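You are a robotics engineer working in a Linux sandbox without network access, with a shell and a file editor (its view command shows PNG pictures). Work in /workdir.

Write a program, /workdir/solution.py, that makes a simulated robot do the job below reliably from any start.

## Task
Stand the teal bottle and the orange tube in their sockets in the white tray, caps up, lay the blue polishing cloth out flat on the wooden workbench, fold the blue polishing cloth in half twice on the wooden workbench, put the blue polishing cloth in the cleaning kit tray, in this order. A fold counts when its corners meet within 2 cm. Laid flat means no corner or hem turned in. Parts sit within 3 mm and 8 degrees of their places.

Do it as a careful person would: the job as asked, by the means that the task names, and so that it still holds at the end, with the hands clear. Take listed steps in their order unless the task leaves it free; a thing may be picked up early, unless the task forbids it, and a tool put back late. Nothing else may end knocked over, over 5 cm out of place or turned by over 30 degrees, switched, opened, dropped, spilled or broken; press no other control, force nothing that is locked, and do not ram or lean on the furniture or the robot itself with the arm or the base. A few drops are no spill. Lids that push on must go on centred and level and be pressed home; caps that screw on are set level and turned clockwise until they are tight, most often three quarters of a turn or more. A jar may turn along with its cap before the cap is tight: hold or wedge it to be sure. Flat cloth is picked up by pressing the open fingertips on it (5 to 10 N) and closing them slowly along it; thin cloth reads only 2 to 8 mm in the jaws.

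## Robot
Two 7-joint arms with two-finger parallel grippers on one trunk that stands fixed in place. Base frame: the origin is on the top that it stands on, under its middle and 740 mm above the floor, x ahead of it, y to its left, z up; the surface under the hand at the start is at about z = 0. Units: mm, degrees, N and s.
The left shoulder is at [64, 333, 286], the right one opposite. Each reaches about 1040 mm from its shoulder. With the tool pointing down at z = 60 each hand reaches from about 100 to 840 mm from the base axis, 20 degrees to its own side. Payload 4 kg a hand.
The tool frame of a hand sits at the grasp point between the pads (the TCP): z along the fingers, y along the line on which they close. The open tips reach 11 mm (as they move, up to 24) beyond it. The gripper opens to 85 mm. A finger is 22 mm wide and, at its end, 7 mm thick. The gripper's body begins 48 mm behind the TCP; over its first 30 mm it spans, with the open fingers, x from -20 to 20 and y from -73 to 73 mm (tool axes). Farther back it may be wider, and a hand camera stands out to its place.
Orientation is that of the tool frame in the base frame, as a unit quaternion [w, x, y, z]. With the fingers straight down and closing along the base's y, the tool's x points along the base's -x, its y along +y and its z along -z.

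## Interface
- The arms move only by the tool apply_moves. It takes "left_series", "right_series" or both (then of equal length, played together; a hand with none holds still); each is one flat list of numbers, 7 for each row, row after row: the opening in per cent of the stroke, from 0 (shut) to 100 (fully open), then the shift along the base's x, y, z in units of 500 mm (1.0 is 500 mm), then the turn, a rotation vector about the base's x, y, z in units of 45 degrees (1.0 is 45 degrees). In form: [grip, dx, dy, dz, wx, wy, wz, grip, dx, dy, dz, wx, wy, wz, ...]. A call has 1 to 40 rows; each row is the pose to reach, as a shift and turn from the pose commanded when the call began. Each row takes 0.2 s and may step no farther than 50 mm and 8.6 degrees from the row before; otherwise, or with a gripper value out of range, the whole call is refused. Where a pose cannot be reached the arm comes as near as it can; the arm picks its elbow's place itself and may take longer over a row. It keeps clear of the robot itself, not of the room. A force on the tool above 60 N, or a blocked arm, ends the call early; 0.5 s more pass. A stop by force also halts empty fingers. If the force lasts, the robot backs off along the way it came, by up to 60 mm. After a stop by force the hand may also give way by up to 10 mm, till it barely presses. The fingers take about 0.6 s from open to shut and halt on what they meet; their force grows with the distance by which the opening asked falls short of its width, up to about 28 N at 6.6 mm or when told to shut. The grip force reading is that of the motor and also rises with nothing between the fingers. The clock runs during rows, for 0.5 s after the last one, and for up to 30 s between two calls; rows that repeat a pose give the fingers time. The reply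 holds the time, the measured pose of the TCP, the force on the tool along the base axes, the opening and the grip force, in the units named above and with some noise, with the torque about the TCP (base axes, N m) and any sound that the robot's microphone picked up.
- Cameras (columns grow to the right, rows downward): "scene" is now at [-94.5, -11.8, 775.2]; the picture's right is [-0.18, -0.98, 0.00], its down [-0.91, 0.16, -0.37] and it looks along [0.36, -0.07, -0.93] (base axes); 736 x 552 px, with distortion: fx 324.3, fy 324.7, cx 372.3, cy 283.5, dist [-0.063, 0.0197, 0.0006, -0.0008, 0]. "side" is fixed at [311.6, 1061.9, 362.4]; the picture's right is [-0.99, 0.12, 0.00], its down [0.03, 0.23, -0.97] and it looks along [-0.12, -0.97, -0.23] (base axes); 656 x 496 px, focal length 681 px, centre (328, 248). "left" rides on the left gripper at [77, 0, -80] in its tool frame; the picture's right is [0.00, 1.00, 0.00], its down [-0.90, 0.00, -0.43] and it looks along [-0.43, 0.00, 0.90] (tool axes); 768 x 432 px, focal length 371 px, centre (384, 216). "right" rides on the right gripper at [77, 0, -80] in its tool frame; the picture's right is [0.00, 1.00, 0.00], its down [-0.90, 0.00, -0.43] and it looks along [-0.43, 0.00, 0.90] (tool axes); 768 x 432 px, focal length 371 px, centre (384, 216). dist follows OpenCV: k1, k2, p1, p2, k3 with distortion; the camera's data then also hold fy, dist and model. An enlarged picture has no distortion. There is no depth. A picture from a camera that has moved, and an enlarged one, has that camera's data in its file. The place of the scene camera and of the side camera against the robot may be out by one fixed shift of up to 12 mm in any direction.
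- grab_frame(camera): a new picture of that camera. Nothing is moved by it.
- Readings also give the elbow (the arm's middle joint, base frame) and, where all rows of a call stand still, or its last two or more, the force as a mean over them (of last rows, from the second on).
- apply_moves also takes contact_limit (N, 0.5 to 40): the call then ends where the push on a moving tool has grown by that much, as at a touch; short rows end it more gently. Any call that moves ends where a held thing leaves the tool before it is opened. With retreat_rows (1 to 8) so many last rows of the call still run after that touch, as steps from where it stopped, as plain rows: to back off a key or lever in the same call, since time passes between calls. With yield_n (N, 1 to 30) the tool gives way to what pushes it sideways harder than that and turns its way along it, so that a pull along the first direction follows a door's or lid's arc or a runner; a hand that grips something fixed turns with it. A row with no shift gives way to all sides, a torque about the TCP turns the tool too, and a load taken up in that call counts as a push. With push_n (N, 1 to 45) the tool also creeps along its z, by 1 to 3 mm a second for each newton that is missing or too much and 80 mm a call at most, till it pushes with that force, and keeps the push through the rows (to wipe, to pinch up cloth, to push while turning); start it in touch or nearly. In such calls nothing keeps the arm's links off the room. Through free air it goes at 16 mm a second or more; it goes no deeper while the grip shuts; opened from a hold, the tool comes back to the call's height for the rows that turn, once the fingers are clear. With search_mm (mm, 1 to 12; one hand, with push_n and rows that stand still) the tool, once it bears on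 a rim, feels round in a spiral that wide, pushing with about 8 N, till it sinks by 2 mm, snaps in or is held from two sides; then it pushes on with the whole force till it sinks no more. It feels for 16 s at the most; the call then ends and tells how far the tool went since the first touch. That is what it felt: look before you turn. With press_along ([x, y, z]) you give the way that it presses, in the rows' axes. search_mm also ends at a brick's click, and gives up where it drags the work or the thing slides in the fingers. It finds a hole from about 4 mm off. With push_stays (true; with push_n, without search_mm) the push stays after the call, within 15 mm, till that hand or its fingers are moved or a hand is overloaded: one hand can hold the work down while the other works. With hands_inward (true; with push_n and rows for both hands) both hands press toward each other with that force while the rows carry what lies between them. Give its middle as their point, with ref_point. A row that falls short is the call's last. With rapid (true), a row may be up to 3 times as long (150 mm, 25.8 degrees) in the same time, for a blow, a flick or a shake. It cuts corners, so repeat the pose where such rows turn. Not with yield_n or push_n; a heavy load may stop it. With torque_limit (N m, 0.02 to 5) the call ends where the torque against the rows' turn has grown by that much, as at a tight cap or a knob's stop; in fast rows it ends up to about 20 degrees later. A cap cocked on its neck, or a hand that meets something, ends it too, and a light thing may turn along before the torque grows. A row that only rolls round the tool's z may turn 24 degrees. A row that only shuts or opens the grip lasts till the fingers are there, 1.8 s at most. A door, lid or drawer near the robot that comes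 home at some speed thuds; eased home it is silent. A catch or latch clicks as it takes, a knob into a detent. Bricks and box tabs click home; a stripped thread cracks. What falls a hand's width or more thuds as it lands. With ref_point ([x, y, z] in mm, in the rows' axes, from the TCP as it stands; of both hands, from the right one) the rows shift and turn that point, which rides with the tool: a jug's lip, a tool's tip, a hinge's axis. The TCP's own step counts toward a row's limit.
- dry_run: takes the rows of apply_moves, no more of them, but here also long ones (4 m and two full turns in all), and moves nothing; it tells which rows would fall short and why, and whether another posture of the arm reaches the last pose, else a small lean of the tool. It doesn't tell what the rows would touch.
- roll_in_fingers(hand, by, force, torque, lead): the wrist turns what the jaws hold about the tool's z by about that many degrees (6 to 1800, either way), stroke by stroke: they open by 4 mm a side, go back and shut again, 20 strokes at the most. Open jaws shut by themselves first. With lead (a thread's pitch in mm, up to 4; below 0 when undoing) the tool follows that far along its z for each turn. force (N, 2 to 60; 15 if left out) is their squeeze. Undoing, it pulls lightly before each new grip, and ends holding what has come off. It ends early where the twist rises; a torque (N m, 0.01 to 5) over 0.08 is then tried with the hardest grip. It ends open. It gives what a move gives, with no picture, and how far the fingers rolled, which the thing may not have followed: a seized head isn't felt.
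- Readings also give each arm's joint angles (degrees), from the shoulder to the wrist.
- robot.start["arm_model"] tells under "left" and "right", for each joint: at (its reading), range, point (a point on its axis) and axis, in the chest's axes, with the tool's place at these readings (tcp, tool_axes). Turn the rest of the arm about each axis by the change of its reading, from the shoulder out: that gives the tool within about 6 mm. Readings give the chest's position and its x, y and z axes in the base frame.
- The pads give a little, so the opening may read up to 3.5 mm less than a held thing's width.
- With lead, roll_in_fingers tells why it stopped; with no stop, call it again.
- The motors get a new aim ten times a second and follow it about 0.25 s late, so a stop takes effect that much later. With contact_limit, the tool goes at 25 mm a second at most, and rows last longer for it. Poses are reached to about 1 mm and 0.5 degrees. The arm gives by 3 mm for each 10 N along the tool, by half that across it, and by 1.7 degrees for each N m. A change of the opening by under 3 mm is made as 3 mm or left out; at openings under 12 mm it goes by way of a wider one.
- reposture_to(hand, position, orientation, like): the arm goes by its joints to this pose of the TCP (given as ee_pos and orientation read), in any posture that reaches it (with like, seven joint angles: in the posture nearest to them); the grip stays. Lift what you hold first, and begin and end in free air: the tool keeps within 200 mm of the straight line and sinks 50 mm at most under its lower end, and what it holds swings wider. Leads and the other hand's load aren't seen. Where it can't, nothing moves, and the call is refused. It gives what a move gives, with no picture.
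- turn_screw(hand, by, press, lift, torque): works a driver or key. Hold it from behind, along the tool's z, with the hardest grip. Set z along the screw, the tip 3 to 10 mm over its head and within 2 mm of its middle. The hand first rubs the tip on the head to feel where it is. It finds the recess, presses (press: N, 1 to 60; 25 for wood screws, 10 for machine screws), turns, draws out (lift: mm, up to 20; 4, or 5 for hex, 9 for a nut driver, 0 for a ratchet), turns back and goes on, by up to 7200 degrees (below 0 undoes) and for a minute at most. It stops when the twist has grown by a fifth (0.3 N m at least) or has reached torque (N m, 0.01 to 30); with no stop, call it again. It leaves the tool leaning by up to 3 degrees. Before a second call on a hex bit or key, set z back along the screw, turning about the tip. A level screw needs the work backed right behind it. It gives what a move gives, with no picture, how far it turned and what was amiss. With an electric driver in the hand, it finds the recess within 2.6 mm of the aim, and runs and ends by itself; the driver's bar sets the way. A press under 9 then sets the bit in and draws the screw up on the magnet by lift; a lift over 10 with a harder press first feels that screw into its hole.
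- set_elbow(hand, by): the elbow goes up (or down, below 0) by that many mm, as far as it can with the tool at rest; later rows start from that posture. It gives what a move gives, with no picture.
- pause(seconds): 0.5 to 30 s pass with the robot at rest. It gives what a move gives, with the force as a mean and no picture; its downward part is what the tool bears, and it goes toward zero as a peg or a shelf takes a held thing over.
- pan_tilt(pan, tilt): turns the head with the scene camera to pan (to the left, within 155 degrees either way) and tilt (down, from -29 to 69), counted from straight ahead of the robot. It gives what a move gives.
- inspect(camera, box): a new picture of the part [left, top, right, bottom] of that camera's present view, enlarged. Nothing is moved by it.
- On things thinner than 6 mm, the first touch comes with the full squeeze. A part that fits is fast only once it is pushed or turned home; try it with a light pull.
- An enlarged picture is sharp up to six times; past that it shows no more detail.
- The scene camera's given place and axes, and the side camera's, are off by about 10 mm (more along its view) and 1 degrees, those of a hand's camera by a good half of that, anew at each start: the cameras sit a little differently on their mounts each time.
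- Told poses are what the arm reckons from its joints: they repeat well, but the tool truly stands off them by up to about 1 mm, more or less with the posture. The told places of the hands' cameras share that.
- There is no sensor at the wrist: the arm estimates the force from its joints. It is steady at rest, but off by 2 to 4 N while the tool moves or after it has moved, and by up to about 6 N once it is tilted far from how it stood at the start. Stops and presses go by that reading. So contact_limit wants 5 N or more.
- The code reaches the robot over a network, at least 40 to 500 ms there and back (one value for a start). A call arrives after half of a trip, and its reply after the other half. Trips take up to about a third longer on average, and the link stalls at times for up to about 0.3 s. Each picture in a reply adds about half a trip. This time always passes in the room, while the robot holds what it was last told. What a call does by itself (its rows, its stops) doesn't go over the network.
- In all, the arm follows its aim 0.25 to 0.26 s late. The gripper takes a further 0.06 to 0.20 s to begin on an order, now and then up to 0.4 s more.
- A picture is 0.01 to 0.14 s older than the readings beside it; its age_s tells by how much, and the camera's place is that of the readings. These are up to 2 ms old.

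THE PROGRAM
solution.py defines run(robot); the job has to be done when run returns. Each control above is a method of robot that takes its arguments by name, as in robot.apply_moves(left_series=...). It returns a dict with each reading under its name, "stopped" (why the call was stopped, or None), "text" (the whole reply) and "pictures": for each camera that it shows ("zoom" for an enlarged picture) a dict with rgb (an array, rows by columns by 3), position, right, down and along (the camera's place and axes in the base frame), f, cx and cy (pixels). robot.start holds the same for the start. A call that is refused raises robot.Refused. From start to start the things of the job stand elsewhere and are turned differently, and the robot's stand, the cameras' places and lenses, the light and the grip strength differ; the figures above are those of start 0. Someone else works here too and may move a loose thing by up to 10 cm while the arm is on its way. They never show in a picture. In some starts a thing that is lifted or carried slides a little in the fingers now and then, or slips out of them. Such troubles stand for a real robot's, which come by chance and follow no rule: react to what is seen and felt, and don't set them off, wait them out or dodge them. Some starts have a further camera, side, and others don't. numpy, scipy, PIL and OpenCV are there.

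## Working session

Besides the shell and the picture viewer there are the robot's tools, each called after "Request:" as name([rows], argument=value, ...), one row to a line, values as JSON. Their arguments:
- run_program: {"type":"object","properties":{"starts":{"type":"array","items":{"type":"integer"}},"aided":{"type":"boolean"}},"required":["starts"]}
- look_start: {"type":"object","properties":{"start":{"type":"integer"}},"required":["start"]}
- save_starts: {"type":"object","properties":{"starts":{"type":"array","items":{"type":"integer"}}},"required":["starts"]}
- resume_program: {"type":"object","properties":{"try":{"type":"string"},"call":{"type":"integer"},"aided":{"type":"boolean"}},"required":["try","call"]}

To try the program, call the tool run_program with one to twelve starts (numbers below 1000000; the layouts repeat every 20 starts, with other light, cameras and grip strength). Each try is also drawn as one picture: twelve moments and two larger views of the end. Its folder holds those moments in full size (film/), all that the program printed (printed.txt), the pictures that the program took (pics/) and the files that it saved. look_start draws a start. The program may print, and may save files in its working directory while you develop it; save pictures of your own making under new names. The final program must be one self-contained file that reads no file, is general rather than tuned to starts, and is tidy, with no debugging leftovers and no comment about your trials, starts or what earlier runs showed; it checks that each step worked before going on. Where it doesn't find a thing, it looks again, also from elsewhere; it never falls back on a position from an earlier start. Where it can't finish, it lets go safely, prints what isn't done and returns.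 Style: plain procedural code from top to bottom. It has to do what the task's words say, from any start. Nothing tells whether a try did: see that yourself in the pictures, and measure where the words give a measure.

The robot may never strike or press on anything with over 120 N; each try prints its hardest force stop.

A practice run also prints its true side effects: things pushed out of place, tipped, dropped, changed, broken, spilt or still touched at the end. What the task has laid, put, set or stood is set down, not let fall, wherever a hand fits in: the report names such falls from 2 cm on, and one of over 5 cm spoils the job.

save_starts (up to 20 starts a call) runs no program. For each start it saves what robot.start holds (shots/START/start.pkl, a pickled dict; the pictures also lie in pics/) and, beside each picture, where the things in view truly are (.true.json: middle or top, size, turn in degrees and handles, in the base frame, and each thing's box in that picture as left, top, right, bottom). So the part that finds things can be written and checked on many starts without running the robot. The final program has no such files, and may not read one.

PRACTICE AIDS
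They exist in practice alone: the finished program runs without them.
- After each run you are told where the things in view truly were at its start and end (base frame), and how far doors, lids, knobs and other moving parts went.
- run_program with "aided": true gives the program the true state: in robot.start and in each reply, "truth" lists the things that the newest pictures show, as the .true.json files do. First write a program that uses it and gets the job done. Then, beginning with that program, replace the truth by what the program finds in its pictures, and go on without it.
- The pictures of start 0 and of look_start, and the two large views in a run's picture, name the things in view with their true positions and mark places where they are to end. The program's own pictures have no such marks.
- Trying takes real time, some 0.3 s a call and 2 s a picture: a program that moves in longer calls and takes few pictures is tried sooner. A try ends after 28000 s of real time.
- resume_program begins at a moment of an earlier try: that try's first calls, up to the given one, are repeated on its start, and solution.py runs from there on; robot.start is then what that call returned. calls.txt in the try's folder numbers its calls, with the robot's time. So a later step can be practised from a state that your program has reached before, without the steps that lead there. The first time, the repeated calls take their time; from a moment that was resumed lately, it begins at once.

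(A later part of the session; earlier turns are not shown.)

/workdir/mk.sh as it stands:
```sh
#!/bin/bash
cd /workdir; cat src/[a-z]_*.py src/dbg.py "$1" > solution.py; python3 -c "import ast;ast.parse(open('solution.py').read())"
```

```bash
cd /workdir && cat src/a_base.py
```

```text
import numpy as np
import cv2
from scipy.optimize import least_squares
from scipy.spatial.transform import Rotation

UP = np.array([0.0, 0.0, 1.0])
DOWN = np.diag([-1.0, 1.0, -1.0])
HANDS = ("left", "right")
SIDE = {"left": 1.0, "right": -1.0}
STROKE = 85.0
CEILING = 555.0          # joint centres stay this low, under the wall shelf
WALL = 640.0             # and this near, clear of the wall behind the bench

READY = np.array([-89.0, 65.0, -121.0, 127.0, 52.0, 97.0, 133.0])
CAMERA = np.array([77.0, 0.0, -80.0])

WOOD = np.array([0.667, 0.529, 0.392], np.float32)
COLOURS = {              # hue range, saturation range and least value, once the bench is made WOOD
    "teal": ((150, 198), (0.25, 1), 0.12),
    "orange": ((5, 32), (0.63, 1), 0.3),
    "blue": ((199, 250), (0.12, 1), 0.08),
    "white": ((0, 360), (0, 0.24), 0.42),
    "bright": ((0, 360), (0.27, 1), 0.08),
}

state = {}


class Trouble(Exception):
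    """A step that cannot be carried on."""


# ---------------------------------------------------------------- geometry

def unit(v):
    v = np.asarray(v, float)
    return v / max(np.linalg.norm(v), 1e-9)


def turn(vector):
    return Rotation.from_rotvec(np.asarray(vector, float), degrees=True).as_matrix()


def turn_between(r0, r1):
    return Rotation.from_matrix(r1 @ r0.T).as_rotvec(degrees=True)


def heading(v):
    return np.degrees(np.arctan2(v[1], v[0]))


def toward(angle):
    return np.array([np.cos(np.radians(angle)), np.sin(np.radians(angle))])


def wrap(angle, period=360.0):
    return (angle + period / 2) % period - period / 2


def at(xy, z):
    return np.array([xy[0], xy[1], z], float)


def attitude(yaw, lean=0.0):
    """Fingers down with the camera looking toward yaw; lean swings the tips that way."""
    return turn([0, 0, yaw]) @ turn([0, -lean, 0]) @ DOWN


def tip_reach(gap):
    """How far the fingertips stand beyond the TCP at this opening."""
    return np.sqrt(57.0 ** 2 - (gap / 2 - 6.0) ** 2) - 32.8


# -------------------------------------------------------------------- arms

def call(name, **arguments):
    reply = getattr(state["robot"], name)(**arguments)
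    if "left_ee_pos" in reply:
        state["now"] = reply
    return reply


def pose(hand):
    w, x, y, z = state["now"][hand + "_orientation"]
    return np.array(state["now"][hand + "_ee_pos"], float), Rotation.from_quat([x, y, z, w]).as_matrix()


def joints(hand):
    return np.array(state["now"][hand + "_joint angles"], float)


def gap(hand):
    return state["now"][hand + "_finger_gap"]


def force(hand):
    return np.array(state["now"][hand + "_contact_force"], float)


def forward(hand, q):
    """Tool place, tool axes, joint points and joint axes for these joint angles."""
    model = state["model"][hand]
    r, t = np.eye(3), state["chest"].copy()
    points, axes = [], []
    for p, a, change in zip(np.array(model["point"]), np.array(model["axis"]), np.asarray(q) - model["at"]):
        points.append(r @ p + t)
        axes.append(r @ a)
        step = cv2.Rodrigues(a * np.radians(change))[0]
        t = t + r @ (p - step @ p)
        r = r @ step
    return r @ model["tcp"] + t, r @ np.array(model["tool_axes"]).T, np.array(points), np.array(axes)


def follow(hand, q, goal):
    """The posture in which the arm reaches a nearby pose with the least joint motion."""
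    for _ in range(2):
        p, r, points, axes = forward(hand, q)
        error = np.r_[(goal[0] - p) / 1000, cv2.Rodrigues(goal[1] @ r.T)[0].ravel()]
        jacobian = np.vstack([np.cross(axes, p - points).T / 1000, axes.T])
        q = q + np.degrees(jacobian.T @ np.linalg.solve(jacobian @ jacobian.T + 1e-5 * np.eye(6), error))
    return q


def swung(hand, q, rise):
    """The posture after the elbow has gone up by that much with the tool at rest."""
    p, r, points, _ = forward(hand, q)
    goal = points[3, 2] + rise
    for _ in range(12):
        _, _, points, axes = forward(hand, q)
        free = np.linalg.svd(np.vstack([np.cross(axes, p - points).T / 1000, axes.T]))[2][-1]
        slope = forward(hand, q + free)[2][3, 2] - points[3, 2]
        if abs(goal - points[3, 2]) < 3 or abs(slope) < 0.2:
            break
        q = follow(hand, q + free * np.clip((goal - points[3, 2]) / slope, -12, 12), (p, r))
    return q


def room(hand, q):
    """A posture's margin, in about degrees, to joint stops, the shelf, the wall and the bench."""
    limits = np.array(state["model"][hand]["range"])
    points = forward(hand, q)[2]
    margins = [(q - limits[:, 0]).min() - 3, (limits[:, 1] - q).min() - 3, (points[3, 2] - 200) / 4]
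    for x, _, z in points[[3, 5]]:
        margins += [max(CEILING - z, 190 - x) / 4, (WALL - x) / 4]
    return min(margins)


def best_elbow(hand, q, poses):
    """The elbow shift after which the arm gets farthest along these poses, and its postures that far."""
    least = min(0.0, room(hand, q) - 1)
    best = (0, [])
    for rise in (0, -50, 50, -100, 100, -150, 150):
        posture, postures = swung(hand, q, rise), []
        if room(hand, posture) < least:
            continue
        for goal in poses:
            posture = follow(hand, posture, goal)
            if room(hand, posture) < least:
                break
            postures.append(posture)
        if len(postures) > len(best[1]):
            best = (rise, postures)
        if len(postures) == len(poses):
            break
    return best


def end_posture(hand, route):
    """The posture in which the arm would end this route, or None if it has no way along it."""
    q = joints(hand)
    poses = steps({hand: pose(hand)}, {hand: route}, 220.0)[hand]
    while poses:
        postures = best_elbow(hand, q, poses)[1]
        if not postures:
            return None
        q, poses = postures[-1], poses[len(postures):]
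    return q


def steps(starts, routes, speed):
    """Cuts the legs (place, axes, opening) of each hand's route into rows of equal count."""
    rows = {hand: [] for hand in routes}
    last = dict(starts)
    for leg in range(len(next(iter(routes.values())))):
        count = 1
        for hand, route in routes.items():
            (p0, r0), (p1, r1) = last[hand][:2], route[leg][:2]
            count = max(count, np.linalg.norm(p1 - p0) / (speed * 0.2), np.linalg.norm(turn_between(r0, r1)) / 8.0)
        count = int(np.ceil(count))
        for hand, route in routes.items():
            (p0, r0), (p1, r1, opening) = last[hand][:2], route[leg]
            spin = turn_between(r0, r1)
            for share in np.arange(1, count + 1) / count:
                rows[hand].append((p0 + share * (p1 - p0), turn(share * spin) @ r0, opening))
            last[hand] = route[leg]
    return rows


def play(rows, **options):
    """Sends rows of (place, axes, opening in mm) for one or both hands."""
    base = {hand: pose(hand) for hand in rows}
    total = len(next(iter(rows.values())))
    done = 0
    while done < total:
        count = min(40, total - done)
        for hand in rows:
            for i in range(1, count):
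                if np.linalg.norm(turn_between(base[hand][1], rows[hand][done + i][1])) > 120:
                    count = i
                    break
        series = {}
        for hand in rows:
            flat = []
            for p, r, opening in rows[hand][done:done + count]:
                flat += [np.clip(100 * opening / STROKE, 0, 100), *((p - base[hand][0]) / 500),
                         *(turn_between(base[hand][1], r) / 45)]
            series[hand + "_series"] = [float(v) for v in flat]
            base[hand] = rows[hand][done + count - 1][:2]
            state["opening"][hand] = rows[hand][done + count - 1][2]
        reply = call("apply_moves", **series, **options)
        trace(reply, list(rows), {h: rows[h][done + count - 1] for h in rows}) #DBG
        if reply["stopped"]:
            return reply["stopped"]
        done += count
    return None


def leg(hand, p, r=None, opening=None):
    return (np.asarray(p, float), pose(hand)[1] if r is None else r,
            state["opening"][hand] if opening is None else opening)


def travel(routes, speed=220.0, **options):
    """Takes one or both hands along their legs, moving an elbow where it would be in the way."""
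    rows = steps({hand: pose(hand) for hand in routes}, routes, speed)
    while any(rows.values()):
        plans = {hand: best_elbow(hand, joints(hand), rows[hand]) for hand in rows}
        count = min(len(postures) for _, postures in plans.values())
        if count == 0:
            raise Trouble("an arm has no way to its next pose")
        for hand, (rise, _) in plans.items():
            if rise:
                print('  elbow', hand, rise, count, len(rows[hand])) #DBG
                call("set_elbow", hand=hand, by=float(rise))
        stopped = play({hand: rows[hand][:count] for hand in rows}, **options)
        if stopped:
            return stopped
        rows = {hand: rows[hand][count:] for hand in rows}
    return None


def move(hand, p, r=None, opening=None, speed=220.0, **options):
    return travel({hand: [leg(hand, p, r, opening)]}, speed, **options)


def yaw_of(hand):
    """The hand's yaw, counted through whole turns as its wrist has rolled."""
    yaw = heading(pose(hand)[1][:, 1]) - 90
    rolled = SIDE[hand] * (88 - joints(hand)[6])
    return rolled + wrap(yaw - rolled)


def swing(hand, p, yaw, lean, opening=STROKE):
    """Takes a hand to a pose high over the bench, turning it the way that its wrist allows."""
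    start, now = pose(hand)[0], yaw_of(hand)
    route = []
    if abs(yaw - now) > 100:
        route.append(leg(hand, at((start + p) / 2, max(start[2], p[2], 170)), attitude((now + yaw) / 2), opening))
    elif np.linalg.norm((p - start)[:2]) > 120 and min(start[2], p[2]) < 170:
        route.append(leg(hand, at((start + p) / 2, 200), attitude((now + yaw) / 2, lean), opening))
    return travel({hand: route + [leg(hand, p, attitude(yaw, lean), opening)]})


def set_fingers(hand, opening):
    p, r = pose(hand)
    return play({hand: [(p, r, opening)]})


def reposture(hand, q):
    p, r, _, _ = forward(hand, q)
    x, y, z, w = Rotation.from_matrix(r).as_quat()
    reply = call("reposture_to", hand=hand, position=p.tolist(), orientation=[w, x, y, z], like=[float(v) for v in q])
    trace(reply, [hand]) #DBG


def lower_elbows():
    """Draws both hands out from under the shelf and swings the elbows out and down."""
    starts = {hand: pose(hand) for hand in HANDS}

    def wrist_roll(hand, route):
        q = joints(hand)
        for row in steps(starts, {hand: route}, 200.0)[hand]:
            q = follow(hand, q, row)
        return abs(q[6])

    routes = {}
    for hand in HANDS:
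        options = [[(np.array([230.0, SIDE[hand] * 520, 200.0]), attitude(SIDE[hand] * yaw), STROKE)]
                   for yaw in (0, 40, 80)]
        routes[hand] = min(options, key=lambda route: wrist_roll(hand, route))
    play(steps(starts, routes, 200.0))
    for hand in HANDS:
        reposture(hand, (joints(hand) + READY) / 2)
        reposture(hand, READY)
```

```bash
cd /workdir && cat src/b_sight.py src/c_parts.py
```

```text
# ----------------------------------------------------------------- cameras

def project(view, points):
    """Pixels of base-frame points in a picture."""
    local = (np.asarray(points, float) - view["position"]) @ view["axes"]
    depth = np.maximum(local[..., 2], 1.0)
    x, y = local[..., 0] / depth, local[..., 1] / depth
    if view.get("dist") is not None:
        k1, k2, p1, p2, k3 = view["dist"]
        s = x * x + y * y
        bend = 1 + k1 * s + k2 * s ** 2 + k3 * s ** 3
        x, y = x * bend + 2 * p1 * x * y + p2 * (s + 2 * x * x), y * bend + p1 * (s + 2 * y * y) + 2 * p2 * x * y
    return np.stack([view["cx"] - 0.5 + view["f"] * x, view["cy"] - 0.5 + view.get("fy", view["f"]) * y], -1)


def redraw(view, points):
    """The picture's colours at a grid of base-frame points; black where it shows nothing."""
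    pixels = project(view, points).astype(np.float32)
    return cv2.remap(view["rgb"], pixels[..., 0], pixels[..., 1], cv2.INTER_LINEAR)


def overhead(view, centre, half, z, step):
    """The picture redrawn on the level plane z, with the base-frame place of each cell."""
    offsets = np.arange(-half, half + step / 2, step)
    cells = np.stack(np.meshgrid(centre[0] + offsets, centre[1] + offsets, indexing="ij"), -1)
    return redraw(view, np.dstack([cells, np.full(cells.shape[:2], float(z))])), cells


def remounted(view, error):
    """The view with its camera shifted and turned on its mount."""
    position, axes = view["told"]
    return dict(view, position=position + axes @ error[:3], axes=axes @ turn(error[3:]))


def as_view(picture, camera):
    """A picture with the colour cast and the known error of the mount taken out."""
    told = (np.array(picture["position"], float), np.array([picture[k] for k in ("right", "down", "along")]).T)
    view = remounted(dict(picture, told=told, rgb=picture["rgb"].astype(np.float32) / 255), state["mount"][camera])
    if camera not in state["gain"]:
        bench = overhead(view, (400, 0), 300, 0, 4)[0].reshape(-1, 3)
        state["gain"][camera] = WOOD / np.median(bench[(bench[:, 0] > 0.15) & (bench[:, 0] > 1.15 * bench[:, 2])], 0)
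    view["rgb"] *= state["gain"][camera]
    return view


def look(camera):
    return as_view(call("grab_frame", camera=camera)["pictures"][camera], camera)


def viewpoint(target, yaw, lean, distance):
    """The hand's pose from which its camera looks at the target."""
    r = attitude(yaw, lean)
    return np.asarray(target, float) - r @ (CAMERA + unit([-0.43, 0, 0.90]) * distance), r


def coloured(rgb, name):
    hue, saturation, value = np.moveaxis(cv2.cvtColor(rgb, cv2.COLOR_RGB2HSV), -1, 0)
    hues, saturations, dimmest = COLOURS[name]
    return ((hue >= hues[0]) & (hue <= hues[1]) & (saturation >= saturations[0])
            & (saturation <= saturations[1]) & (value >= dimmest))


def patches(mask, least):
    """The connected parts of a mask with at least that many cells, largest first."""
    count, labels, stats, _ = cv2.connectedComponentsWithStats(mask.astype(np.uint8))
    order = sorted(range(1, count), key=lambda i: -stats[i, cv2.CC_STAT_AREA])
    return [labels == i for i in order if stats[i, cv2.CC_STAT_AREA] >= least]


def morph(mask, operation, size):
    kernel = cv2.getStructuringElement(cv2.MORPH_ELLIPSE, (size, size))
    return cv2.morphologyEx(mask.astype(np.uint8), operation, kernel) > 0


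def hull(mask):
    return cv2.fillConvexPoly(np.zeros(mask.shape, np.uint8), cv2.convexHull(cv2.findNonZero(mask.astype(np.uint8))), 1) > 0


def rectangle(points):
    """Middle, unit vector of the long side, length and width of the tightest rectangle."""
    corners = cv2.boxPoints(cv2.minAreaRect(np.asarray(points, np.float32))).astype(float)
    long, short = sorted([corners[1] - corners[0], corners[2] - corners[1]], key=np.linalg.norm, reverse=True)
    return corners.mean(0), unit(long), np.linalg.norm(long), np.linalg.norm(short)


def view_from(target, yaw, lean, distance):
    """Takes the right hand to a viewpoint, at a safe height, and looks."""
    p, r = viewpoint(target, yaw, lean, distance)
    swing("right", p, yaw, lean)
    return look("right")


def search(see, first=None):
    """Looks over the bench with the right hand until something is seen."""
    places = [(380, -230), (360, -450), (380, 0), (520, -300), (330, -660), (220, -170), (520, -50)]
    for place in ([] if first is None else [first]) + places:
        try:
            found = see(view_from(at(place, 0), 0, -10, 350))
        except Trouble:
            continue
        if found is not None:
            return found
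    return None


# ------------------------------------------------------------ tray, sockets

def see_tray(view, z=30.0):
    """The white tray's rectangle and the middles of the coloured rings in it, widest first."""
    rgb, cells = overhead(view, view["position"] + 300 * view["axes"][:, 2], 420, z, 1.0)
    for white in patches(coloured(rgb, "white"), 12000):
        inside = hull(white)
        rings = patches(morph(coloured(rgb, "bright") & morph(inside, cv2.MORPH_ERODE, 11), cv2.MORPH_OPEN, 3), 300)
        rings = [cells[hull(ring)] for ring in rings]
        rings = [ring.mean(0) for ring in rings if rectangle(ring)[2] < 75 and rectangle(ring)[3] > 22]
        if len(rings) == 2:
            return rectangle(cells[inside]), rings
    return None


def see_ring(view, guess, reach=14.0):
    """Middle, inner and outer radius of a ring's top, on the plane of the guess, and how plain it is."""
    step, half = 0.25, 50.0
    rgb, _ = overhead(view, guess, half, guess[2], step)
    shades = cv2.GaussianBlur(np.log(rgb + 0.05), (0, 0), 1.5)
    shades = np.dstack([shades.mean(2), 2 * (shades[..., 0] - shades[..., 1]), 2 * (shades[..., 2] - shades[..., 1])])
    slopes = np.gradient(shades, axis=0), np.gradient(shades, axis=1)
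    spokes = toward(np.arange(0, 360, 7.5)).T

    def best(middles, radii):
        points = ((middles[:, None, None] + radii[:, None, None] * spokes + half) / step).astype(np.float32)
        points = points.reshape(len(middles), -1, 2)
        along = [cv2.remap(s, points[..., 1], points[..., 0], cv2.INTER_LINEAR).reshape(len(middles), len(radii), -1, 3)
                 for s in slopes]
        edge = np.sqrt(np.linalg.norm(along[0] * spokes[:, :1] + along[1] * spokes[:, 1:], axis=-1)).mean(-1)
        apart = radii[None, :] - radii[:, None]
        pairs = (edge[:, :, None] + edge[:, None, :]) * ((apart > 3.5) & (apart < 12))
        i, inner, outer = np.unravel_index(pairs.argmax(), pairs.shape)
        return middles[i], radii[inner], radii[outer], pairs.max() / (2 * np.median(edge))

    def grid(extent, pitch):
        line = np.arange(-extent, extent + pitch / 2, pitch)
        return np.stack(np.meshgrid(line, line), -1).reshape(-1, 2)

    middle, inner, outer, plainness = best(grid(reach, 0.7), np.arange(7.0, 32.0, 0.5))
    close = np.arange(-0.6, 0.61, 0.1)
    middle, inner, outer, _ = best(middle + grid(0.7, 0.07), np.r_[inner + close, outer + close])
    return at(guess[:2] + middle, guess[2]), inner, outer, plainness


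def fit_mount(sightings, rings):
    """The camera's error on its mount and the rings' places that best explain all sightings."""
    def misses(x):
        pixels = [project(remounted(view, x[:6]), x[6 + 3 * i:9 + 3 * i]) - pixel for view, i, pixel in sightings]
        return np.r_[np.ravel(pixels), x[:3] / 8, x[3:6] / 1.0]

    fit = least_squares(misses, np.r_[np.zeros(6), np.ravel(rings)], loss="soft_l1")
    return fit.x[:6], fit.x[6:].reshape(-1, 3), np.abs(fit.fun[:-6])


def survey_tray(first=None):
    """Finds the tray and its sockets, and from several views of them the right camera's error."""
    for _ in range(3):
        found = search(see_tray, (360, -420) if first is None else first)
        if found is None:
            break
        rings = [at(ring, 30) for ring in found[1]]
        middle = at(np.mean(rings, 0), 0)
        sightings = []
        for yaw, lean, distance, aside in ((0, -20, 230, 90), (0, -5, 240, -110), (-55, -30, 220, 0), (-115, -5, 240, 40)):
            view = view_from(middle + at(aside * toward(yaw + 90), 0), yaw, lean, distance)
            for i, guess in enumerate(rings):
                top, _, _, plainness = see_ring(view, guess)
                print('  ring', i, np.round(top, 1), round(plainness, 2)) #DBG
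                if plainness > 1.6:
                    sightings.append((view, i, project(view, top)))
        if len(sightings) >= 7:
            error, rings, misses = fit_mount(sightings, rings)
            print('  mount', np.round(error, 2), np.round(rings, 1).tolist(), np.round(misses.max(), 2)) #DBG
            if misses.max() < 2.0:
                state["mount"]["right"] = error
                return list(rings)
        first = middle[:2]
    raise Trouble("the tray's sockets were not found")


# ----------------------------------------------------------- bottle and tube

def see_part(view, colour, radius=12.0):
    """A lying part's foot, the way to its white cap, its radius and the length of its coloured body."""
    rgb, cells = overhead(view, view["position"] + 250 * view["axes"][:, 2], 400, radius, 1.0)
    found = patches(morph(morph(coloured(rgb, colour), cv2.MORPH_OPEN, 3), cv2.MORPH_CLOSE, 7), 350)
    found = [rectangle(cells[patch]) for patch in found]
    found = [box for box in found if 12 < box[3] < 55 and 1.7 * box[3] < box[2] < 135]
    if not found:
        return None
    middle, axis, _, width = found[0]
    for _ in range(2):
        rgb, cells = overhead(view, middle, 90, width / 2, 0.4)
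        body = cells[hull(patches(morph(morph(coloured(rgb, colour), cv2.MORPH_OPEN, 5), cv2.MORPH_CLOSE, 17), 1)[0])]
        middle, axis, length, width = rectangle(body)
    axis = np.linalg.svd(body - body.mean(0), full_matrices=False)[2][0]
    along, across = (cells - middle) @ axis, np.abs((cells - middle) @ [-axis[1], axis[0]])
    white = coloured(rgb, "white")
    caps = []
    for end in (1, -1):
        strip = (end * along > length / 2 + 1) & (end * along < length / 2 + 9)
        caps.append(white[strip & (across < 5)].mean()
                    - white[strip & (across > width / 2 + 3) & (across < width / 2 + 9)].mean())
    if max(caps) < 0.3:
        return None
    axis = axis if caps[0] > caps[1] else -axis
    return dict(foot=middle - axis * length / 2, axis=axis, radius=width / 2, length=length)


def pick_part(colour):
    """Grips the lying part across its body, the camera on the cap's side. Gives how it is held."""
    part = search(lambda view: see_part(view, colour))
    for _ in range(4):
        if part is None:
            return None
        middle = part["foot"] + part["axis"] * part["length"] / 2
        yaw = wrap(heading(-part["axis"]) + 110) - 110
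        seen, part = part, see_part(view_from(at(middle, 0), yaw, -20, 200), colour)
        print('  part', part) #DBG
        if part is not None and np.linalg.norm(part["foot"] - seen["foot"]) < 25 and part["axis"] @ seen["axis"] > 0.9:
            break
    yaw += wrap(heading(-part["axis"]) - yaw)
    radius, height = part["radius"], max(40.0, 0.62 * part["length"])
    spot = at(part["foot"] + height * part["axis"], radius)
    lean = float(np.clip((WALL - 25 - spot[0]) / 5.4, 3, 20)) if part["axis"][0] > 0.5 else 20.0
    r = attitude(yaw, lean)
    beyond = tip_reach(2 * radius) - (radius - 1.5 - 11 * np.sin(np.radians(lean))) / np.cos(np.radians(lean))
    grasp = spot - beyond * r[:, 2]
    opening = 2 * radius + 26
    move("right", grasp + UP * (2 * radius + 12), r, opening)
    if move("right", grasp, r, opening, contact_limit=10):
        move("right", grasp + UP * 80)
        return None
    set_fingers("right", 0)
    if abs(gap("right") - 2 * radius + 1) > 4.5:
        set_fingers("right", opening)
        move("right", grasp + UP * 80)
        return None
    look("right") #DBG
    return dict(spot=spot, yaw=yaw, lean=lean, beyond=beyond, height=height, radius=radius)


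def upright_pose(held, foot, yaw):
    """The hand's pose that stands the held part with its foot at that place."""
    r = attitude(yaw, held["lean"] - 90)
    return foot + UP * held["height"] - held["beyond"] * r[:, 2], r


def seat_part(held, socket):
    """Carries the held part over its socket, turns it upright and lowers it in. True if it went in."""
    move("right", pose("right")[0] + UP * 110)
    for yaw in (-105, -90, -120, -75):
        route = [leg("right", at(held["spot"] + (socket - held["spot"]) * min(1, 1.5 * share), 190),
                     attitude(held["yaw"] + (yaw - held["yaw"]) * share, held["lean"] - 90 * share ** 2))
                 for share in (1 / 3, 2 / 3, 1)] + [leg("right", *upright_pose(held, socket + UP * 15, yaw))]
        if end_posture("right", route) is not None:
            break
    travel({"right": route})
    look("right") #DBG
    seated = upright_pose(held, at(socket, 4), yaw)
    move("right", seated[0], seated[1], contact_limit=6)
    if pose("right")[0][2] > seated[0][2] + 6:
        play({"right": [(*pose("right"), 0)] * 2}, push_n=10, search_mm=6, press_along=[0, 0, -1])
        print(state['now']['text'][-500:]) #DBG
    print('  left', np.round(pose("right")[0] - seated[0], 1)) #DBG
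    look("right") #DBG
    if pose("right")[0][2] > seated[0][2] + 13:
        return False
    set_fingers("right", 2 * held["radius"] + 18)
    p, r = pose("right")
    back = p - 45 * r[:, 2] + UP * 10
    travel({"right": [leg("right", back), leg("right", at(back, 190)), leg("right", at(socket, 210), attitude(yaw + 20, -20), STROKE)]})
    return True
```

```bash
cd /workdir && cat src/d_cloth.py src/dbg.py t/s2.py t/s3.py t/p2.py
```

```text
# ------------------------------------------------------------------- cloth

def see_cloth(view):
    """The outline of the cloth on the bench."""
    rgb, cells = overhead(view, view["position"] + 420 * view["axes"][:, 2], 450, 2, 1.0)
    found = patches(morph(coloured(rgb, "blue"), cv2.MORPH_OPEN, 3), 4000)
    if not found:
        return None
    contour = max(cv2.findContours(found[0].astype(np.uint8), cv2.RETR_EXTERNAL, cv2.CHAIN_APPROX_NONE)[0], key=len)
    return cells[contour[:, 0, 1], contour[:, 0, 0]]


def quadrilateral(outline, ahead=0.0):
    """Where the outline's four sides meet: far left, near left, near right and far right, seen toward ahead."""
    middle, axis, _, _ = rectangle(outline)
    first = ahead + wrap(heading(axis) - ahead, 90)
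    lines = []
    for angle in first + np.arange(4) * 90:
        out, along = (outline - middle) @ toward(angle), (outline - middle) @ toward(angle + 90)
        side = outline[(out > 0) & (np.abs(along) < 0.75 * along.max())]
        dx, dy, x, y = cv2.fitLine(side.astype(np.float32), cv2.DIST_HUBER, 0, 0.01, 0.01).ravel()
        lines.append((np.array([-dy, dx], float), float(dx * y - dy * x)))
    pairs = [(lines[i], lines[(i + 1) % 4]) for i in range(4)]
    return np.array([np.linalg.lstsq([a[0], b[0]], [a[1], b[1]], rcond=None)[0] for a, b in pairs])


def tipped(r, way, angle):
    """The attitude with the wrist tipped toward that way."""
    return turn(np.cross(UP, at(way, 0)) * angle) @ r


def tip_leg(hand, tip, r, opening=None):
    """A leg given by the place of the fingertips."""
    opening = state["opening"][hand] if opening is None else opening
    return leg(hand, np.asarray(tip, float) - r[:, 2] * tip_reach(opening), r, opening)


def tip_of(hand):
    p, r = pose(hand)
    return p + r[:, 2] * tip_reach(gap(hand))


def pinch(spots, width, push=6.0, step=10.0):
    """Presses the open fingertips on the cloth and closes them along it."""
    travel({hand: [tip_leg(hand, at(xy, 80), r, width), tip_leg(hand, at(xy, 6 + 11 * abs(r[2, 0])), r, width)]
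            for hand, (xy, r) in spots.items()})
    openings = [width] * 4 + list(np.linspace(width, 12, int((width - 12) / step) + 1))[1:] + [0] * 2
    play({hand: [(*pose(hand), opening) for opening in openings] for hand in spots}, push_n=push)




_print = print
_log = open('log.txt', 'w')
def print(*a):
    _print(*a, file=_log, flush=True)
    if a and not str(a[0]).startswith(' '): _print(*a)


def trace(reply, hands, goals={}):
    for h, g in goals.items():
        e = np.linalg.norm(pose(h)[0] - g[0]); a = np.linalg.norm(turn_between(pose(h)[1], g[1]))
        if (e > 12 or a > 4) and not reply['stopped']: print('  SHORT', h, round(e), round(a), np.round(joints(h)), reply['text'].splitlines()[-1][:200])
    print('  t%.0f' % reply['time'], *['%s p%s g%.1f F%s el%d' % (h[0], np.round(reply[h+'_ee_pos']).astype(int), reply[h+'_finger_gap'], np.round(reply[h+'_contact_force']).astype(int), reply[h+'_elbow'][2]) for h in hands], reply['stopped'] or '', *[k for k in reply if 'leant' in k or 'sound' in k or 'heard' in k or 'short' in k])


def begin(robot):
    s = robot.start
    state.update(robot=robot, now=s, chest=np.array(s['chest position'], float),
                 opening={h: (0.0 if s[h+'_finger_force'] > 5 else s[h+'_finger_gap']) for h in HANDS})
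    state['model'] = s.get('arm_model') or ARM_MODEL
    state.update(mount={c: np.zeros(6) for c in ('left', 'right', 'scene', 'side')}, gain={})
    for c, pic in s.get('pictures', {}).items():
        if c in ('left', 'right', 'scene'): as_view(pic, c)


ARM_MODEL = {'left': {'at': [54.74, -13.31, 27.25, 111.75, 6.13, 80.2, 150.78], 'range': [[-175.0, 175.0], [-126.0, 126.0], [-175.0, 175.0], [2.0, 145.0], [-175.0, 175.0], [-117.0, 117.0], [-175.0, 175.0]], 'point': [[60.0, 330.0, -128.3], [64.4, 333.1, 0.0], [41.6, 376.3, 204.8], [10.7, 410.3, 410.2], [187.0, 304.6, 375.3], [278.1, 253.5, 357.2], [277.9, 253.4, 189.8]], 'axis': [[0.0, 0.0, -1.0], [0.8165, 0.5773, 0.0], [-0.1329, 0.1879, 0.9732], [0.4687, 0.8771, -0.1054], [0.8604, -0.4802, -0.1706], [0.4874, 0.8732, -0.0002], [-0.0004, 0.0, -1.0]], 'slides': [False, False, False, False, False, False, False], 'tcp': [277.9, 253.4, 47.7], 'tool_axes': [[-1.0, -0.001, 0.0004], [-0.001, 1.0, 0.0], [-0.0004, 0.0, -1.0]]}, 'right': {'at': [8.71, 26.6, -30.59, 93.29, 14.6, 64.1, 136.92], 'range': [[-175.0, 175.0], [-126.0, 126.0], [-175.0, 175.0], [2.0, 145.0], [-175.0, 175.0], [-117.0, 117.0], [-175.0, 175.0]], 'point': [[60.0, -330.0, -128.3], [60.8, -335.3, 0.0], [154.9, -327.3, 188.2], [244.3, -308.1, 377.7], [377.6, -175.0, 288.3], [447.1, -109.7, 242.1], [447.0, -109.4, 74.7]], 'axis': [[0.0, 0.0, 1.0], [-0.1515, 0.9885, 0.0], [-0.4425, -0.0678, -0.8942], [-0.5802, 0.782, 0.2278], [-0.6573, -0.6147, 0.436], [-0.6827, 0.7307, 0.001], [0.0, -0.0014, 1.0]], 'slides': [False, False, False, False, False, False, False], 'tcp': [447.0, -109.2, -67.4], 'tool_axes': [[-1.0, 0.0005, 0.0], [0.0005, 1.0, 0.0014], [0.0, 0.0014, -1.0]]}}


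STARTS = {(447.1, 277.9): 0, (452.4, 453.1): 1, (459.5, 485.6): 2, (375.7, 451.9): 3, (452.2, 422.3): 4, (450.1, 402.2): 5, (458.1, 466.6): 6, (453.3, 301.3): 7, (455.9, 416.0): 8, (451.4, 491.3): 9, (455.4, 495.7): 10, (449.1, 452.9): 11, (374.7, 456.7): 12, (375.4, 511.6): 13, (373.0, 452.8): 14, (457.7, 450.5): 15, (375.9, 459.7): 16, (361.8, 403.1): 17, (454.5, 472.7): 18, (370.9, 459.3): 19}


def which():
    s = state['robot'].start
    return min(STARTS.items(), key=lambda kv: abs(kv[0][0] - s['right_ee_pos'][0]) + abs(kv[0][1] - s['left_ee_pos'][0]))[1]


_call = call
def call(name, **arguments):
    reply = _call(name, **arguments)
    if name == 'grab_frame':
        for c in reply.get('truth', []):
            if c['name'] == 'blue polishing cloth':
                state['true'] = np.array(c['own_corners'], float)
                print('  TRUTH', np.round(c['own_corners']).astype(int).tolist(), 'open', c['lies_open'], 'top', c['top_z'])
    return reply


def overview(c, name):
    p, r = viewpoint(at(np.array(c) + [0, -80], 0), -90, -40, 440)
    travel({'right': [leg('right', p, r, 85)], 'left': [leg('left', [330, 350, 180], attitude(20), 85)]})
    o = see_cloth(look('right')); Q = quadrilateral(o); C = state['true']
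    if 'shift' not in state: state['shift'] = (C[0, :2] + C[1, :2] - Q[1] - Q[2]) / 2
    Q = Q + state['shift']
    D = lambda i, j: int(np.linalg.norm(C[i] - C[j]))
    print(name, 't%d' % state['now']['time'], C.astype(int).tolist(), 'sides', [int(np.linalg.norm(Q[i] - Q[i - 1])) for i in range(4)],
          {'flat': '', 'fold1': (D(0, 3), D(1, 2))}.get(name, max(D(i, j) for i in range(4) for j in range(4))))
    return Q


def gaps(name, hands): print(name, [gap(h) for h in hands])


def spread(s, w, xe=535, yc=20):
    look('scene'); C = state['true']
    bl, br = toward(-138), toward(92)
    pinch({'left': (C[3, :2] + s * bl, attitude(-48)), 'right': (C[2, :2] + s * br, attitude(2))}, w)
    hw = 150 - (s + w / 2) * 0.707 - 1
    X = np.array([1., 0])
    R = {h: attitude(-45 * SIDE[h]) for h in HANDS}
    if travel({h: [leg(h, at(pose(h)[0], 110)), tip_leg(h, [320, yc + SIDE[h] * hw, 200], tipped(R[h], X, 20)), tip_leg(h, [225, yc + SIDE[h] * hw, 280], tipped(R[h], X, 36))] for h in HANDS}, speed=150): raise Trouble('slip')
    gaps('spread', HANDS)
    travel({h: [tip_leg(h, [x, yc + SIDE[h] * hw, z], tipped(R[h], X, a)) for x, z, a in ((280, 225, 28), (450, 55, 10), (xe - 10, 20, 0), (xe, 6, 0))] for h in HANDS}, speed=130)
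    play({h: [(*pose(h), 24)] for h in HANDS})
    travel({h: [leg(h, at(pose(h)[0], 80))] for h in HANDS})


def lay(ends, R, way, path, tilt, opening, pic=None):
    """ends: tip xy at the end"""
    total = path[-1][0]
    def L(h, s, z, a): return tip_leg(h, at(ends[h] + (s - total) * way, z), tipped(R[h], way, a * tilt))
    if travel({h: [tip_leg(h, at(tip_of(h), 125), R[h]), L(h, *path[0])] for h in ends}, speed=130): raise Trouble('slip')
    gaps('hang', ends)
    look('side')
    if pic: look(pic)
    travel({h: [L(h, *x) for x in path[1:]] for h in ends}, speed=110)
    play({h: [(*pose(h), opening)] for h in ends})
    travel({h: [leg(h, pose(h)[0] - 30 * pose(h)[1][:, 2] + at(8 * way, 0)), leg(h, at(pose(h)[0] + at(25 * way, 0), 110), R[h])] for h in ends})


PATH = ((0, 150, 0), (35, 118, .3), (135, 35, .8), (185, 7, 1))


def fold1(Q, inset, w, tilt, dirn):
    ml, mr = (Q[0] + Q[1]) / 2, (Q[2] + Q[3]) / 2
    u = unit(ml - mr); al = heading(u) - 90
    R = {'left': attitude(al + 90), 'right': attitude(al - 90)}
    P = {'left': ml - inset * u, 'right': mr + inset * u}
    pinch({h: (P[h], R[h]) for h in HANDS}, w)
    way = dirn * toward(al); back = dirn * ((450 if dirn > 0 else 345) - (ml[0] + mr[0]) / 2)
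    lay({h: P[h] + way * back for h in HANDS}, R, way, PATH, tilt, 22)


def fold2(Q, two, inset, w, push, tilt):
    far, near = (Q[0] + Q[3]) / 2, (Q[1] + Q[2]) / 2
    n = unit(far - near); al = heading(n); way = toward(al + 90)
    if two:
        R = {'right': attitude(al, 6), 'left': attitude(al + 180, 6)}
        P = {'left': far - inset * n, 'right': near + inset * n}
        travel({'left': [leg('left', [450, 250, 150], attitude(150))], 'right': [leg('right', [330, -100, 170], attitude(-20))]})
    else:
        R = {'right': attitude(al)}; P = {'right': (far + near) / 2 + inset * n}
    pinch({h: (P[h], R[h]) for h in P}, w, push)
    gaps('pinch2', P)
    lay({h: P[h] + way * 30 for h in P}, R, way, PATH, tilt, 24, 'right')
    if two: travel({'left': [leg('left', [450, 300, 150], attitude(110))]})


def to_tray(Q, inset, w, push, t0, tilt, centre):
    n = unit(Q[0] - Q[1]); al = heading(n); u = toward(al + 90)
    pinch({'right': ((Q[0] + Q[1]) / 2 - inset * u, tipped(attitude(al), u, t0))}, w, push)
    gaps('pinch3', ['right'])
    way = np.array([0., 1])
    lay({'right': centre + way * 62}, {'right': attitude(0)}, way, ((0, 180, 0), (15, 135, .2), (45, 105, .4), (125, 45, .9), (165, 12, 1)), tilt, 24, 'right')
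    view_from(at(centre, 0), -30, -20, 330)
    C = state['true']
    print('tray', 't%d' % state['now']['time'], C.astype(int).tolist(), int(max(np.linalg.norm(a - b) for a in C for b in C)))


VARIANTS = {
    0: ((15, 50), (13, 40, 15, -1), (0, 0, 60, 8, 25), (20, 56, 8, 0, 15)),
    1: ((10, 50), (13, 40, 30, 1), (1, 14, 50, 8, 25), (25, 70, 8, 0, 15)),
    2: ((5, 50), (13, 32, 15, 1), (0, 20, 70, 10, 25), (38, 60, 8, 0, 15)),
    4: ((10, 56), (20, 40, 15, -1), (1, 14, 64, 8, 25), (15, 50, 8, 20, 15)),
    5: ((12, 46), (8, 40, 25, 1), (0, 0, 50, 10, 35), (12, 50, 8, 0, 15)),
    6: ((5, 56), (13, 48, 30, 1), (1, 20, 40, 10, 15), (30, 80, 8, 0, 15)),
    7: ((12, 50), (13, 32, 15, -1), (1, 8, 50, 6, 30), (20, 56, 6, 20, 25)),
    8: ((8, 50), (20, 32, 15, 1), (0, 30, 60, 6, 15), (45, 76, 10, 0, 15)),
}


def run(robot):
    begin(robot)
    v = VARIANTS[which()]
    print('VARIANT', v)
    lower_elbows()
    try:
        spread(*v[0])
        fold1(overview((420, 20), 'flat'), *v[1])
        fold2(overview((390, 20), 'fold1'), *v[2])
        to_tray(overview((390, 0), 'fold2'), *v[3], np.array([340., -353]))
    except Trouble as e:
        print('TROUBLE', e)


def overview(c, name):
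    p, r = viewpoint(at(np.array(c) + [0, -80], 0), -90, -40, 440)
    travel({'right': [leg('right', p, r, 85)], 'left': [leg('left', [330, 350, 180], attitude(20), 85)]})
    o = see_cloth(look('right')); Q = quadrilateral(o); C = state['true']
    if 'shift' not in state: state['shift'] = (C[0, :2] + C[1, :2] - Q[1] - Q[2]) / 2
    Q = Q + state['shift']
    D = lambda i, j: int(np.linalg.norm(C[i] - C[j]))
    print(name, 't%d' % state['now']['time'], C.astype(int).tolist(), 'sides', [int(np.linalg.norm(Q[i] - Q[i - 1])) for i in range(4)],
          {'flat': '', 'fold1': (D(0, 3), D(1, 2))}.get(name, max(D(i, j) for i in range(4) for j in range(4))))
    return Q


def gaps(name, hands): print(name, [gap(h) for h in hands])


def spread(s, w, xe=535, yc=20):
    look('scene'); C = state['true']
    bl, br = toward(-138), toward(92)
    pinch({'left': (C[3, :2] + s * bl, attitude(-48)), 'right': (C[2, :2] + s * br, attitude(2))}, w)
    hw = 150 - (s + w / 2) * 0.707 - 1
    X = np.array([1., 0])
    R = {h: attitude(-45 * SIDE[h]) for h in HANDS}
    if travel({h: [leg(h, at(pose(h)[0], 110)), tip_leg(h, [320, yc + SIDE[h] * hw, 200], tipped(R[h], X, 20)), tip_leg(h, [225, yc + SIDE[h] * hw, 280], tipped(R[h], X, 36))] for h in HANDS}, speed=150): raise Trouble('slip')
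    gaps('spread', HANDS)
    travel({h: [tip_leg(h, [x, yc + SIDE[h] * hw, z], tipped(R[h], X, a)) for x, z, a in ((280, 225, 28), (450, 55, 10), (xe - 10, 20, 0), (xe, 6, 0))] for h in HANDS}, speed=130)
    play({h: [(*pose(h), 24)] for h in HANDS})
    travel({h: [leg(h, at(pose(h)[0], 80))] for h in HANDS})


def lay(ends, R, way, path, tilt, opening, pic=None):
    """ends: tip xy at the end"""
    total = path[-1][0]
    def L(h, s, z, a): return tip_leg(h, at(ends[h] + (s - total) * way, z), tipped(R[h], way, a * tilt))
    if travel({h: [tip_leg(h, at(tip_of(h), 125), R[h]), L(h, *path[0])] for h in ends}, speed=130): raise Trouble('slip')
    gaps('hang', ends)
    look('side')
    if pic: look(pic)
    travel({h: [L(h, *x) for x in path[1:]] for h in ends}, speed=110)
    play({h: [(*pose(h), opening)] for h in ends})
    travel({h: [leg(h, pose(h)[0] - 30 * pose(h)[1][:, 2] + at(8 * way, 0)), leg(h, at(pose(h)[0] + at(25 * way, 0), 110), R[h])] for h in ends})


PATH = ((0, 150, 0), (35, 118, .3), (135, 35, .8), (185, 7, 1))



def closing(h, w, mode):
    p, r = pose(h)
    if mode == 'smooth':
        return [(p - r[:, 2] * (tip_reach(o) - tip_reach(w)), r, o) for o in list(np.linspace(w, 12, int((w - 12) / 3.2) + 1))[1:] + [0]] + [(p - r[:, 2] * (tip_reach(0) - tip_reach(w)), r, 0)] * 2
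    if mode == 'fast': return [(p, r, 0)] * 2
    return [(p, r, o) for o in list(np.linspace(w, 12, int((w - 12) / 10) + 1))[1:] + [0] * 2]


def tq(h): return np.array(state['now'][h + '_wrist_torque'])


def study(P, R, way, w, push, mode, tilt, undo=True):
    C0 = state['true'].copy()
    R = {h: tipped(R[h], way, tilt) for h in P}
    travel({h: [tip_leg(h, at(P[h], 30), R[h], w), tip_leg(h, at(P[h], 6 + 11 * abs(R[h][2, 0])), R[h], w)] for h in P})
    T0 = {h: tq(h) for h in P}; F0 = {h: force(h) for h in P}; t0 = state['now']['time']
    play({h: [(pose(h)[0], R[h], w)] * 5 for h in P}, push_n=push)
    side = np.cross(UP, at(way, 0))
    info = {h: 'tilt %.2f tq %.2f F %.1f/%.1f z%.1f' % (-np.degrees(pose(h)[1][:2, 2] @ way), (tq(h) - T0[h]) @ side, force(h)[2], F0[h][2], pose(h)[0][2] - tip_reach(w)) for h in P}
    play({h: closing(h, w, mode) for h in P}, push_n=push)
    for h in P: info[h] += ' gap %.1f' % gap(h)
    look('right'); D = state['true'] - C0
    print('S', w, push, mode, tilt, 'dt%.0f' % (state['now']['time'] - t0), 'along', np.round(D[:, :2] @ way).astype(int), 'lat', np.round(D @ side).astype(int), '|', ' | '.join(h[0] + ' ' + info[h] for h in P))
    good = all(gap(h) > 1.3 for h in P)
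    if undo or not good:
        play({h: [(*pose(h), o) for o in (12, w * .6, w + 2)] for h in P}, push_n=5)
        travel({h: [tip_leg(h, at(P[h], 30), R[h], w)] for h in P})
        look('right')
    return good


def one(par, undo=True):
    C = state['true'][:, :2]
    way = unit(unit(C[3] - C[0]) + unit(C[2] - C[1]) + 4 * toward(heading(C[0] - C[1]) - 90)); al = heading(way); u = toward(al + 90)
    R = {'left': attitude(al + 90), 'right': attitude(al - 90)}
    P = {'left': C[0] + 144 * way - 14 * u, 'right': C[1] + 144 * way + 14 * u}
    if not study(P, R, way, *par, undo=undo): return False
    if not undo: lay({h: P[h] + way * (455 - (P['left'][0] + P['right'][0]) / 2) for h in HANDS}, R, way, PATH, 15, 22)
    return True


def two(par, both):
    C = state['true'][:, :2]
    way = unit(C[0] + C[3] - C[1] - C[2]); al = heading(way) - 90; n = toward(al)
    if both:
        R = {'right': attitude(al, 6), 'left': attitude(al + 180, 6)}
        P = {'left': C.mean(0) + 126 * n, 'right': C.mean(0) + 16 * n}
    else:
        R = {'right': attitude(al)}; P = {'right': C.mean(0) + 50 * n}
    study(P, R, way, *par)


ONE = [(40, 6, 'step', 0), (40, 10, 'smooth', 0), (40, 10, 'step', .8), (30, 10, 'smooth', 0), (50, 6, 'smooth', 0),
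       (40, 14, 'smooth', 0), (40, 6, 'smooth', 0), (50, 10, 'step', 0), (40, 10, 'fast', 0), (40, 10, 'smooth', -.8)]
TWO = [(50, 10, 'smooth', 0), (40, 10, 'smooth', 0), (64, 10, 'smooth', 0), (50, 6, 'smooth', 0), (50, 15, 'smooth', 0), (50, 10, 'step', 0), (40, 6, 'step', 0), (50, 10, 'fast', 0)]
SPREAD = {0: (8, 50), 1: (5, 50), 2: (2, 50), 4: (8, 54), 5: (10, 52), 6: (5, 54), 7: (2, 54), 8: (8, 50)}


def run(robot):
    begin(robot)
    k = which(); i = list(SPREAD).index(k)
    print('SPREAD', SPREAD[k])
    lower_elbows()
    try:
        spread(*SPREAD[k])
        overview((420, 20), 'flat')
        travel({h: [leg(h, [420, 20 + SIDE[h] * 150, 120], attitude(SIDE[h] * 90), 40)] for h in HANDS})
        for j in range(4): one(ONE[(4 * i + j) % 10])
        if not any(one((44, 10, 'smooth', 0), False) for _ in range(2)): return
        overview((390, 20), 'fold1')
        both = i % 4 != 3
        travel({'left': [leg('left', [450, 250, 150], attitude(150))], 'right': [leg('right', [330, -100, 170], attitude(-20))]})
        for j in range(3): two(TWO[(3 * i + j) % 8], both)
    except Trouble as e:
        print('TROUBLE', e)


def run(robot):
    begin(robot)
    if robot.start['time'] < 1: lower_elbows()
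    rings = survey_tray()
    for colour, ring in (('orange', rings[1]), ('teal', rings[0])):
        held = pick_part(colour)
        print(held)
        if not held: continue
        if not seat_part(held, ring): return
    view_from(at(np.mean(rings, 0), 0), -40, -10, 300)
```

```bash
cd /workdir && ./mk.sh t/s3.py && tail -20 solution.py && nproc
```

```text
SPREAD = {0: (8, 50), 1: (5, 50), 2: (2, 50), 4: (8, 54), 5: (10, 52), 6: (5, 54), 7: (2, 54), 8: (8, 50)}


def run(robot):
    begin(robot)
    k = which(); i = list(SPREAD).index(k)
    print('SPREAD', SPREAD[k])
    lower_elbows()
    try:
        spread(*SPREAD[k])
        overview((420, 20), 'flat')
        travel({h: [leg(h, [420, 20 + SIDE[h] * 150, 120], attitude(SIDE[h] * 90), 40)] for h in HANDS})
        for j in range(4): one(ONE[(4 * i + j) % 10])
        if not any(one((44, 10, 'smooth', 0), False) for _ in range(2)): return
        overview((390, 20), 'fold1')
        both = i % 4 != 3
        travel({'left': [leg('left', [450, 250, 150], attitude(150))], 'right': [leg('right', [330, -100, 170], attitude(-20))]})
        for j in range(3): two(TWO[(3 * i + j) % 8], both)
    except Trouble as e:
        print('TROUBLE', e)
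2
```

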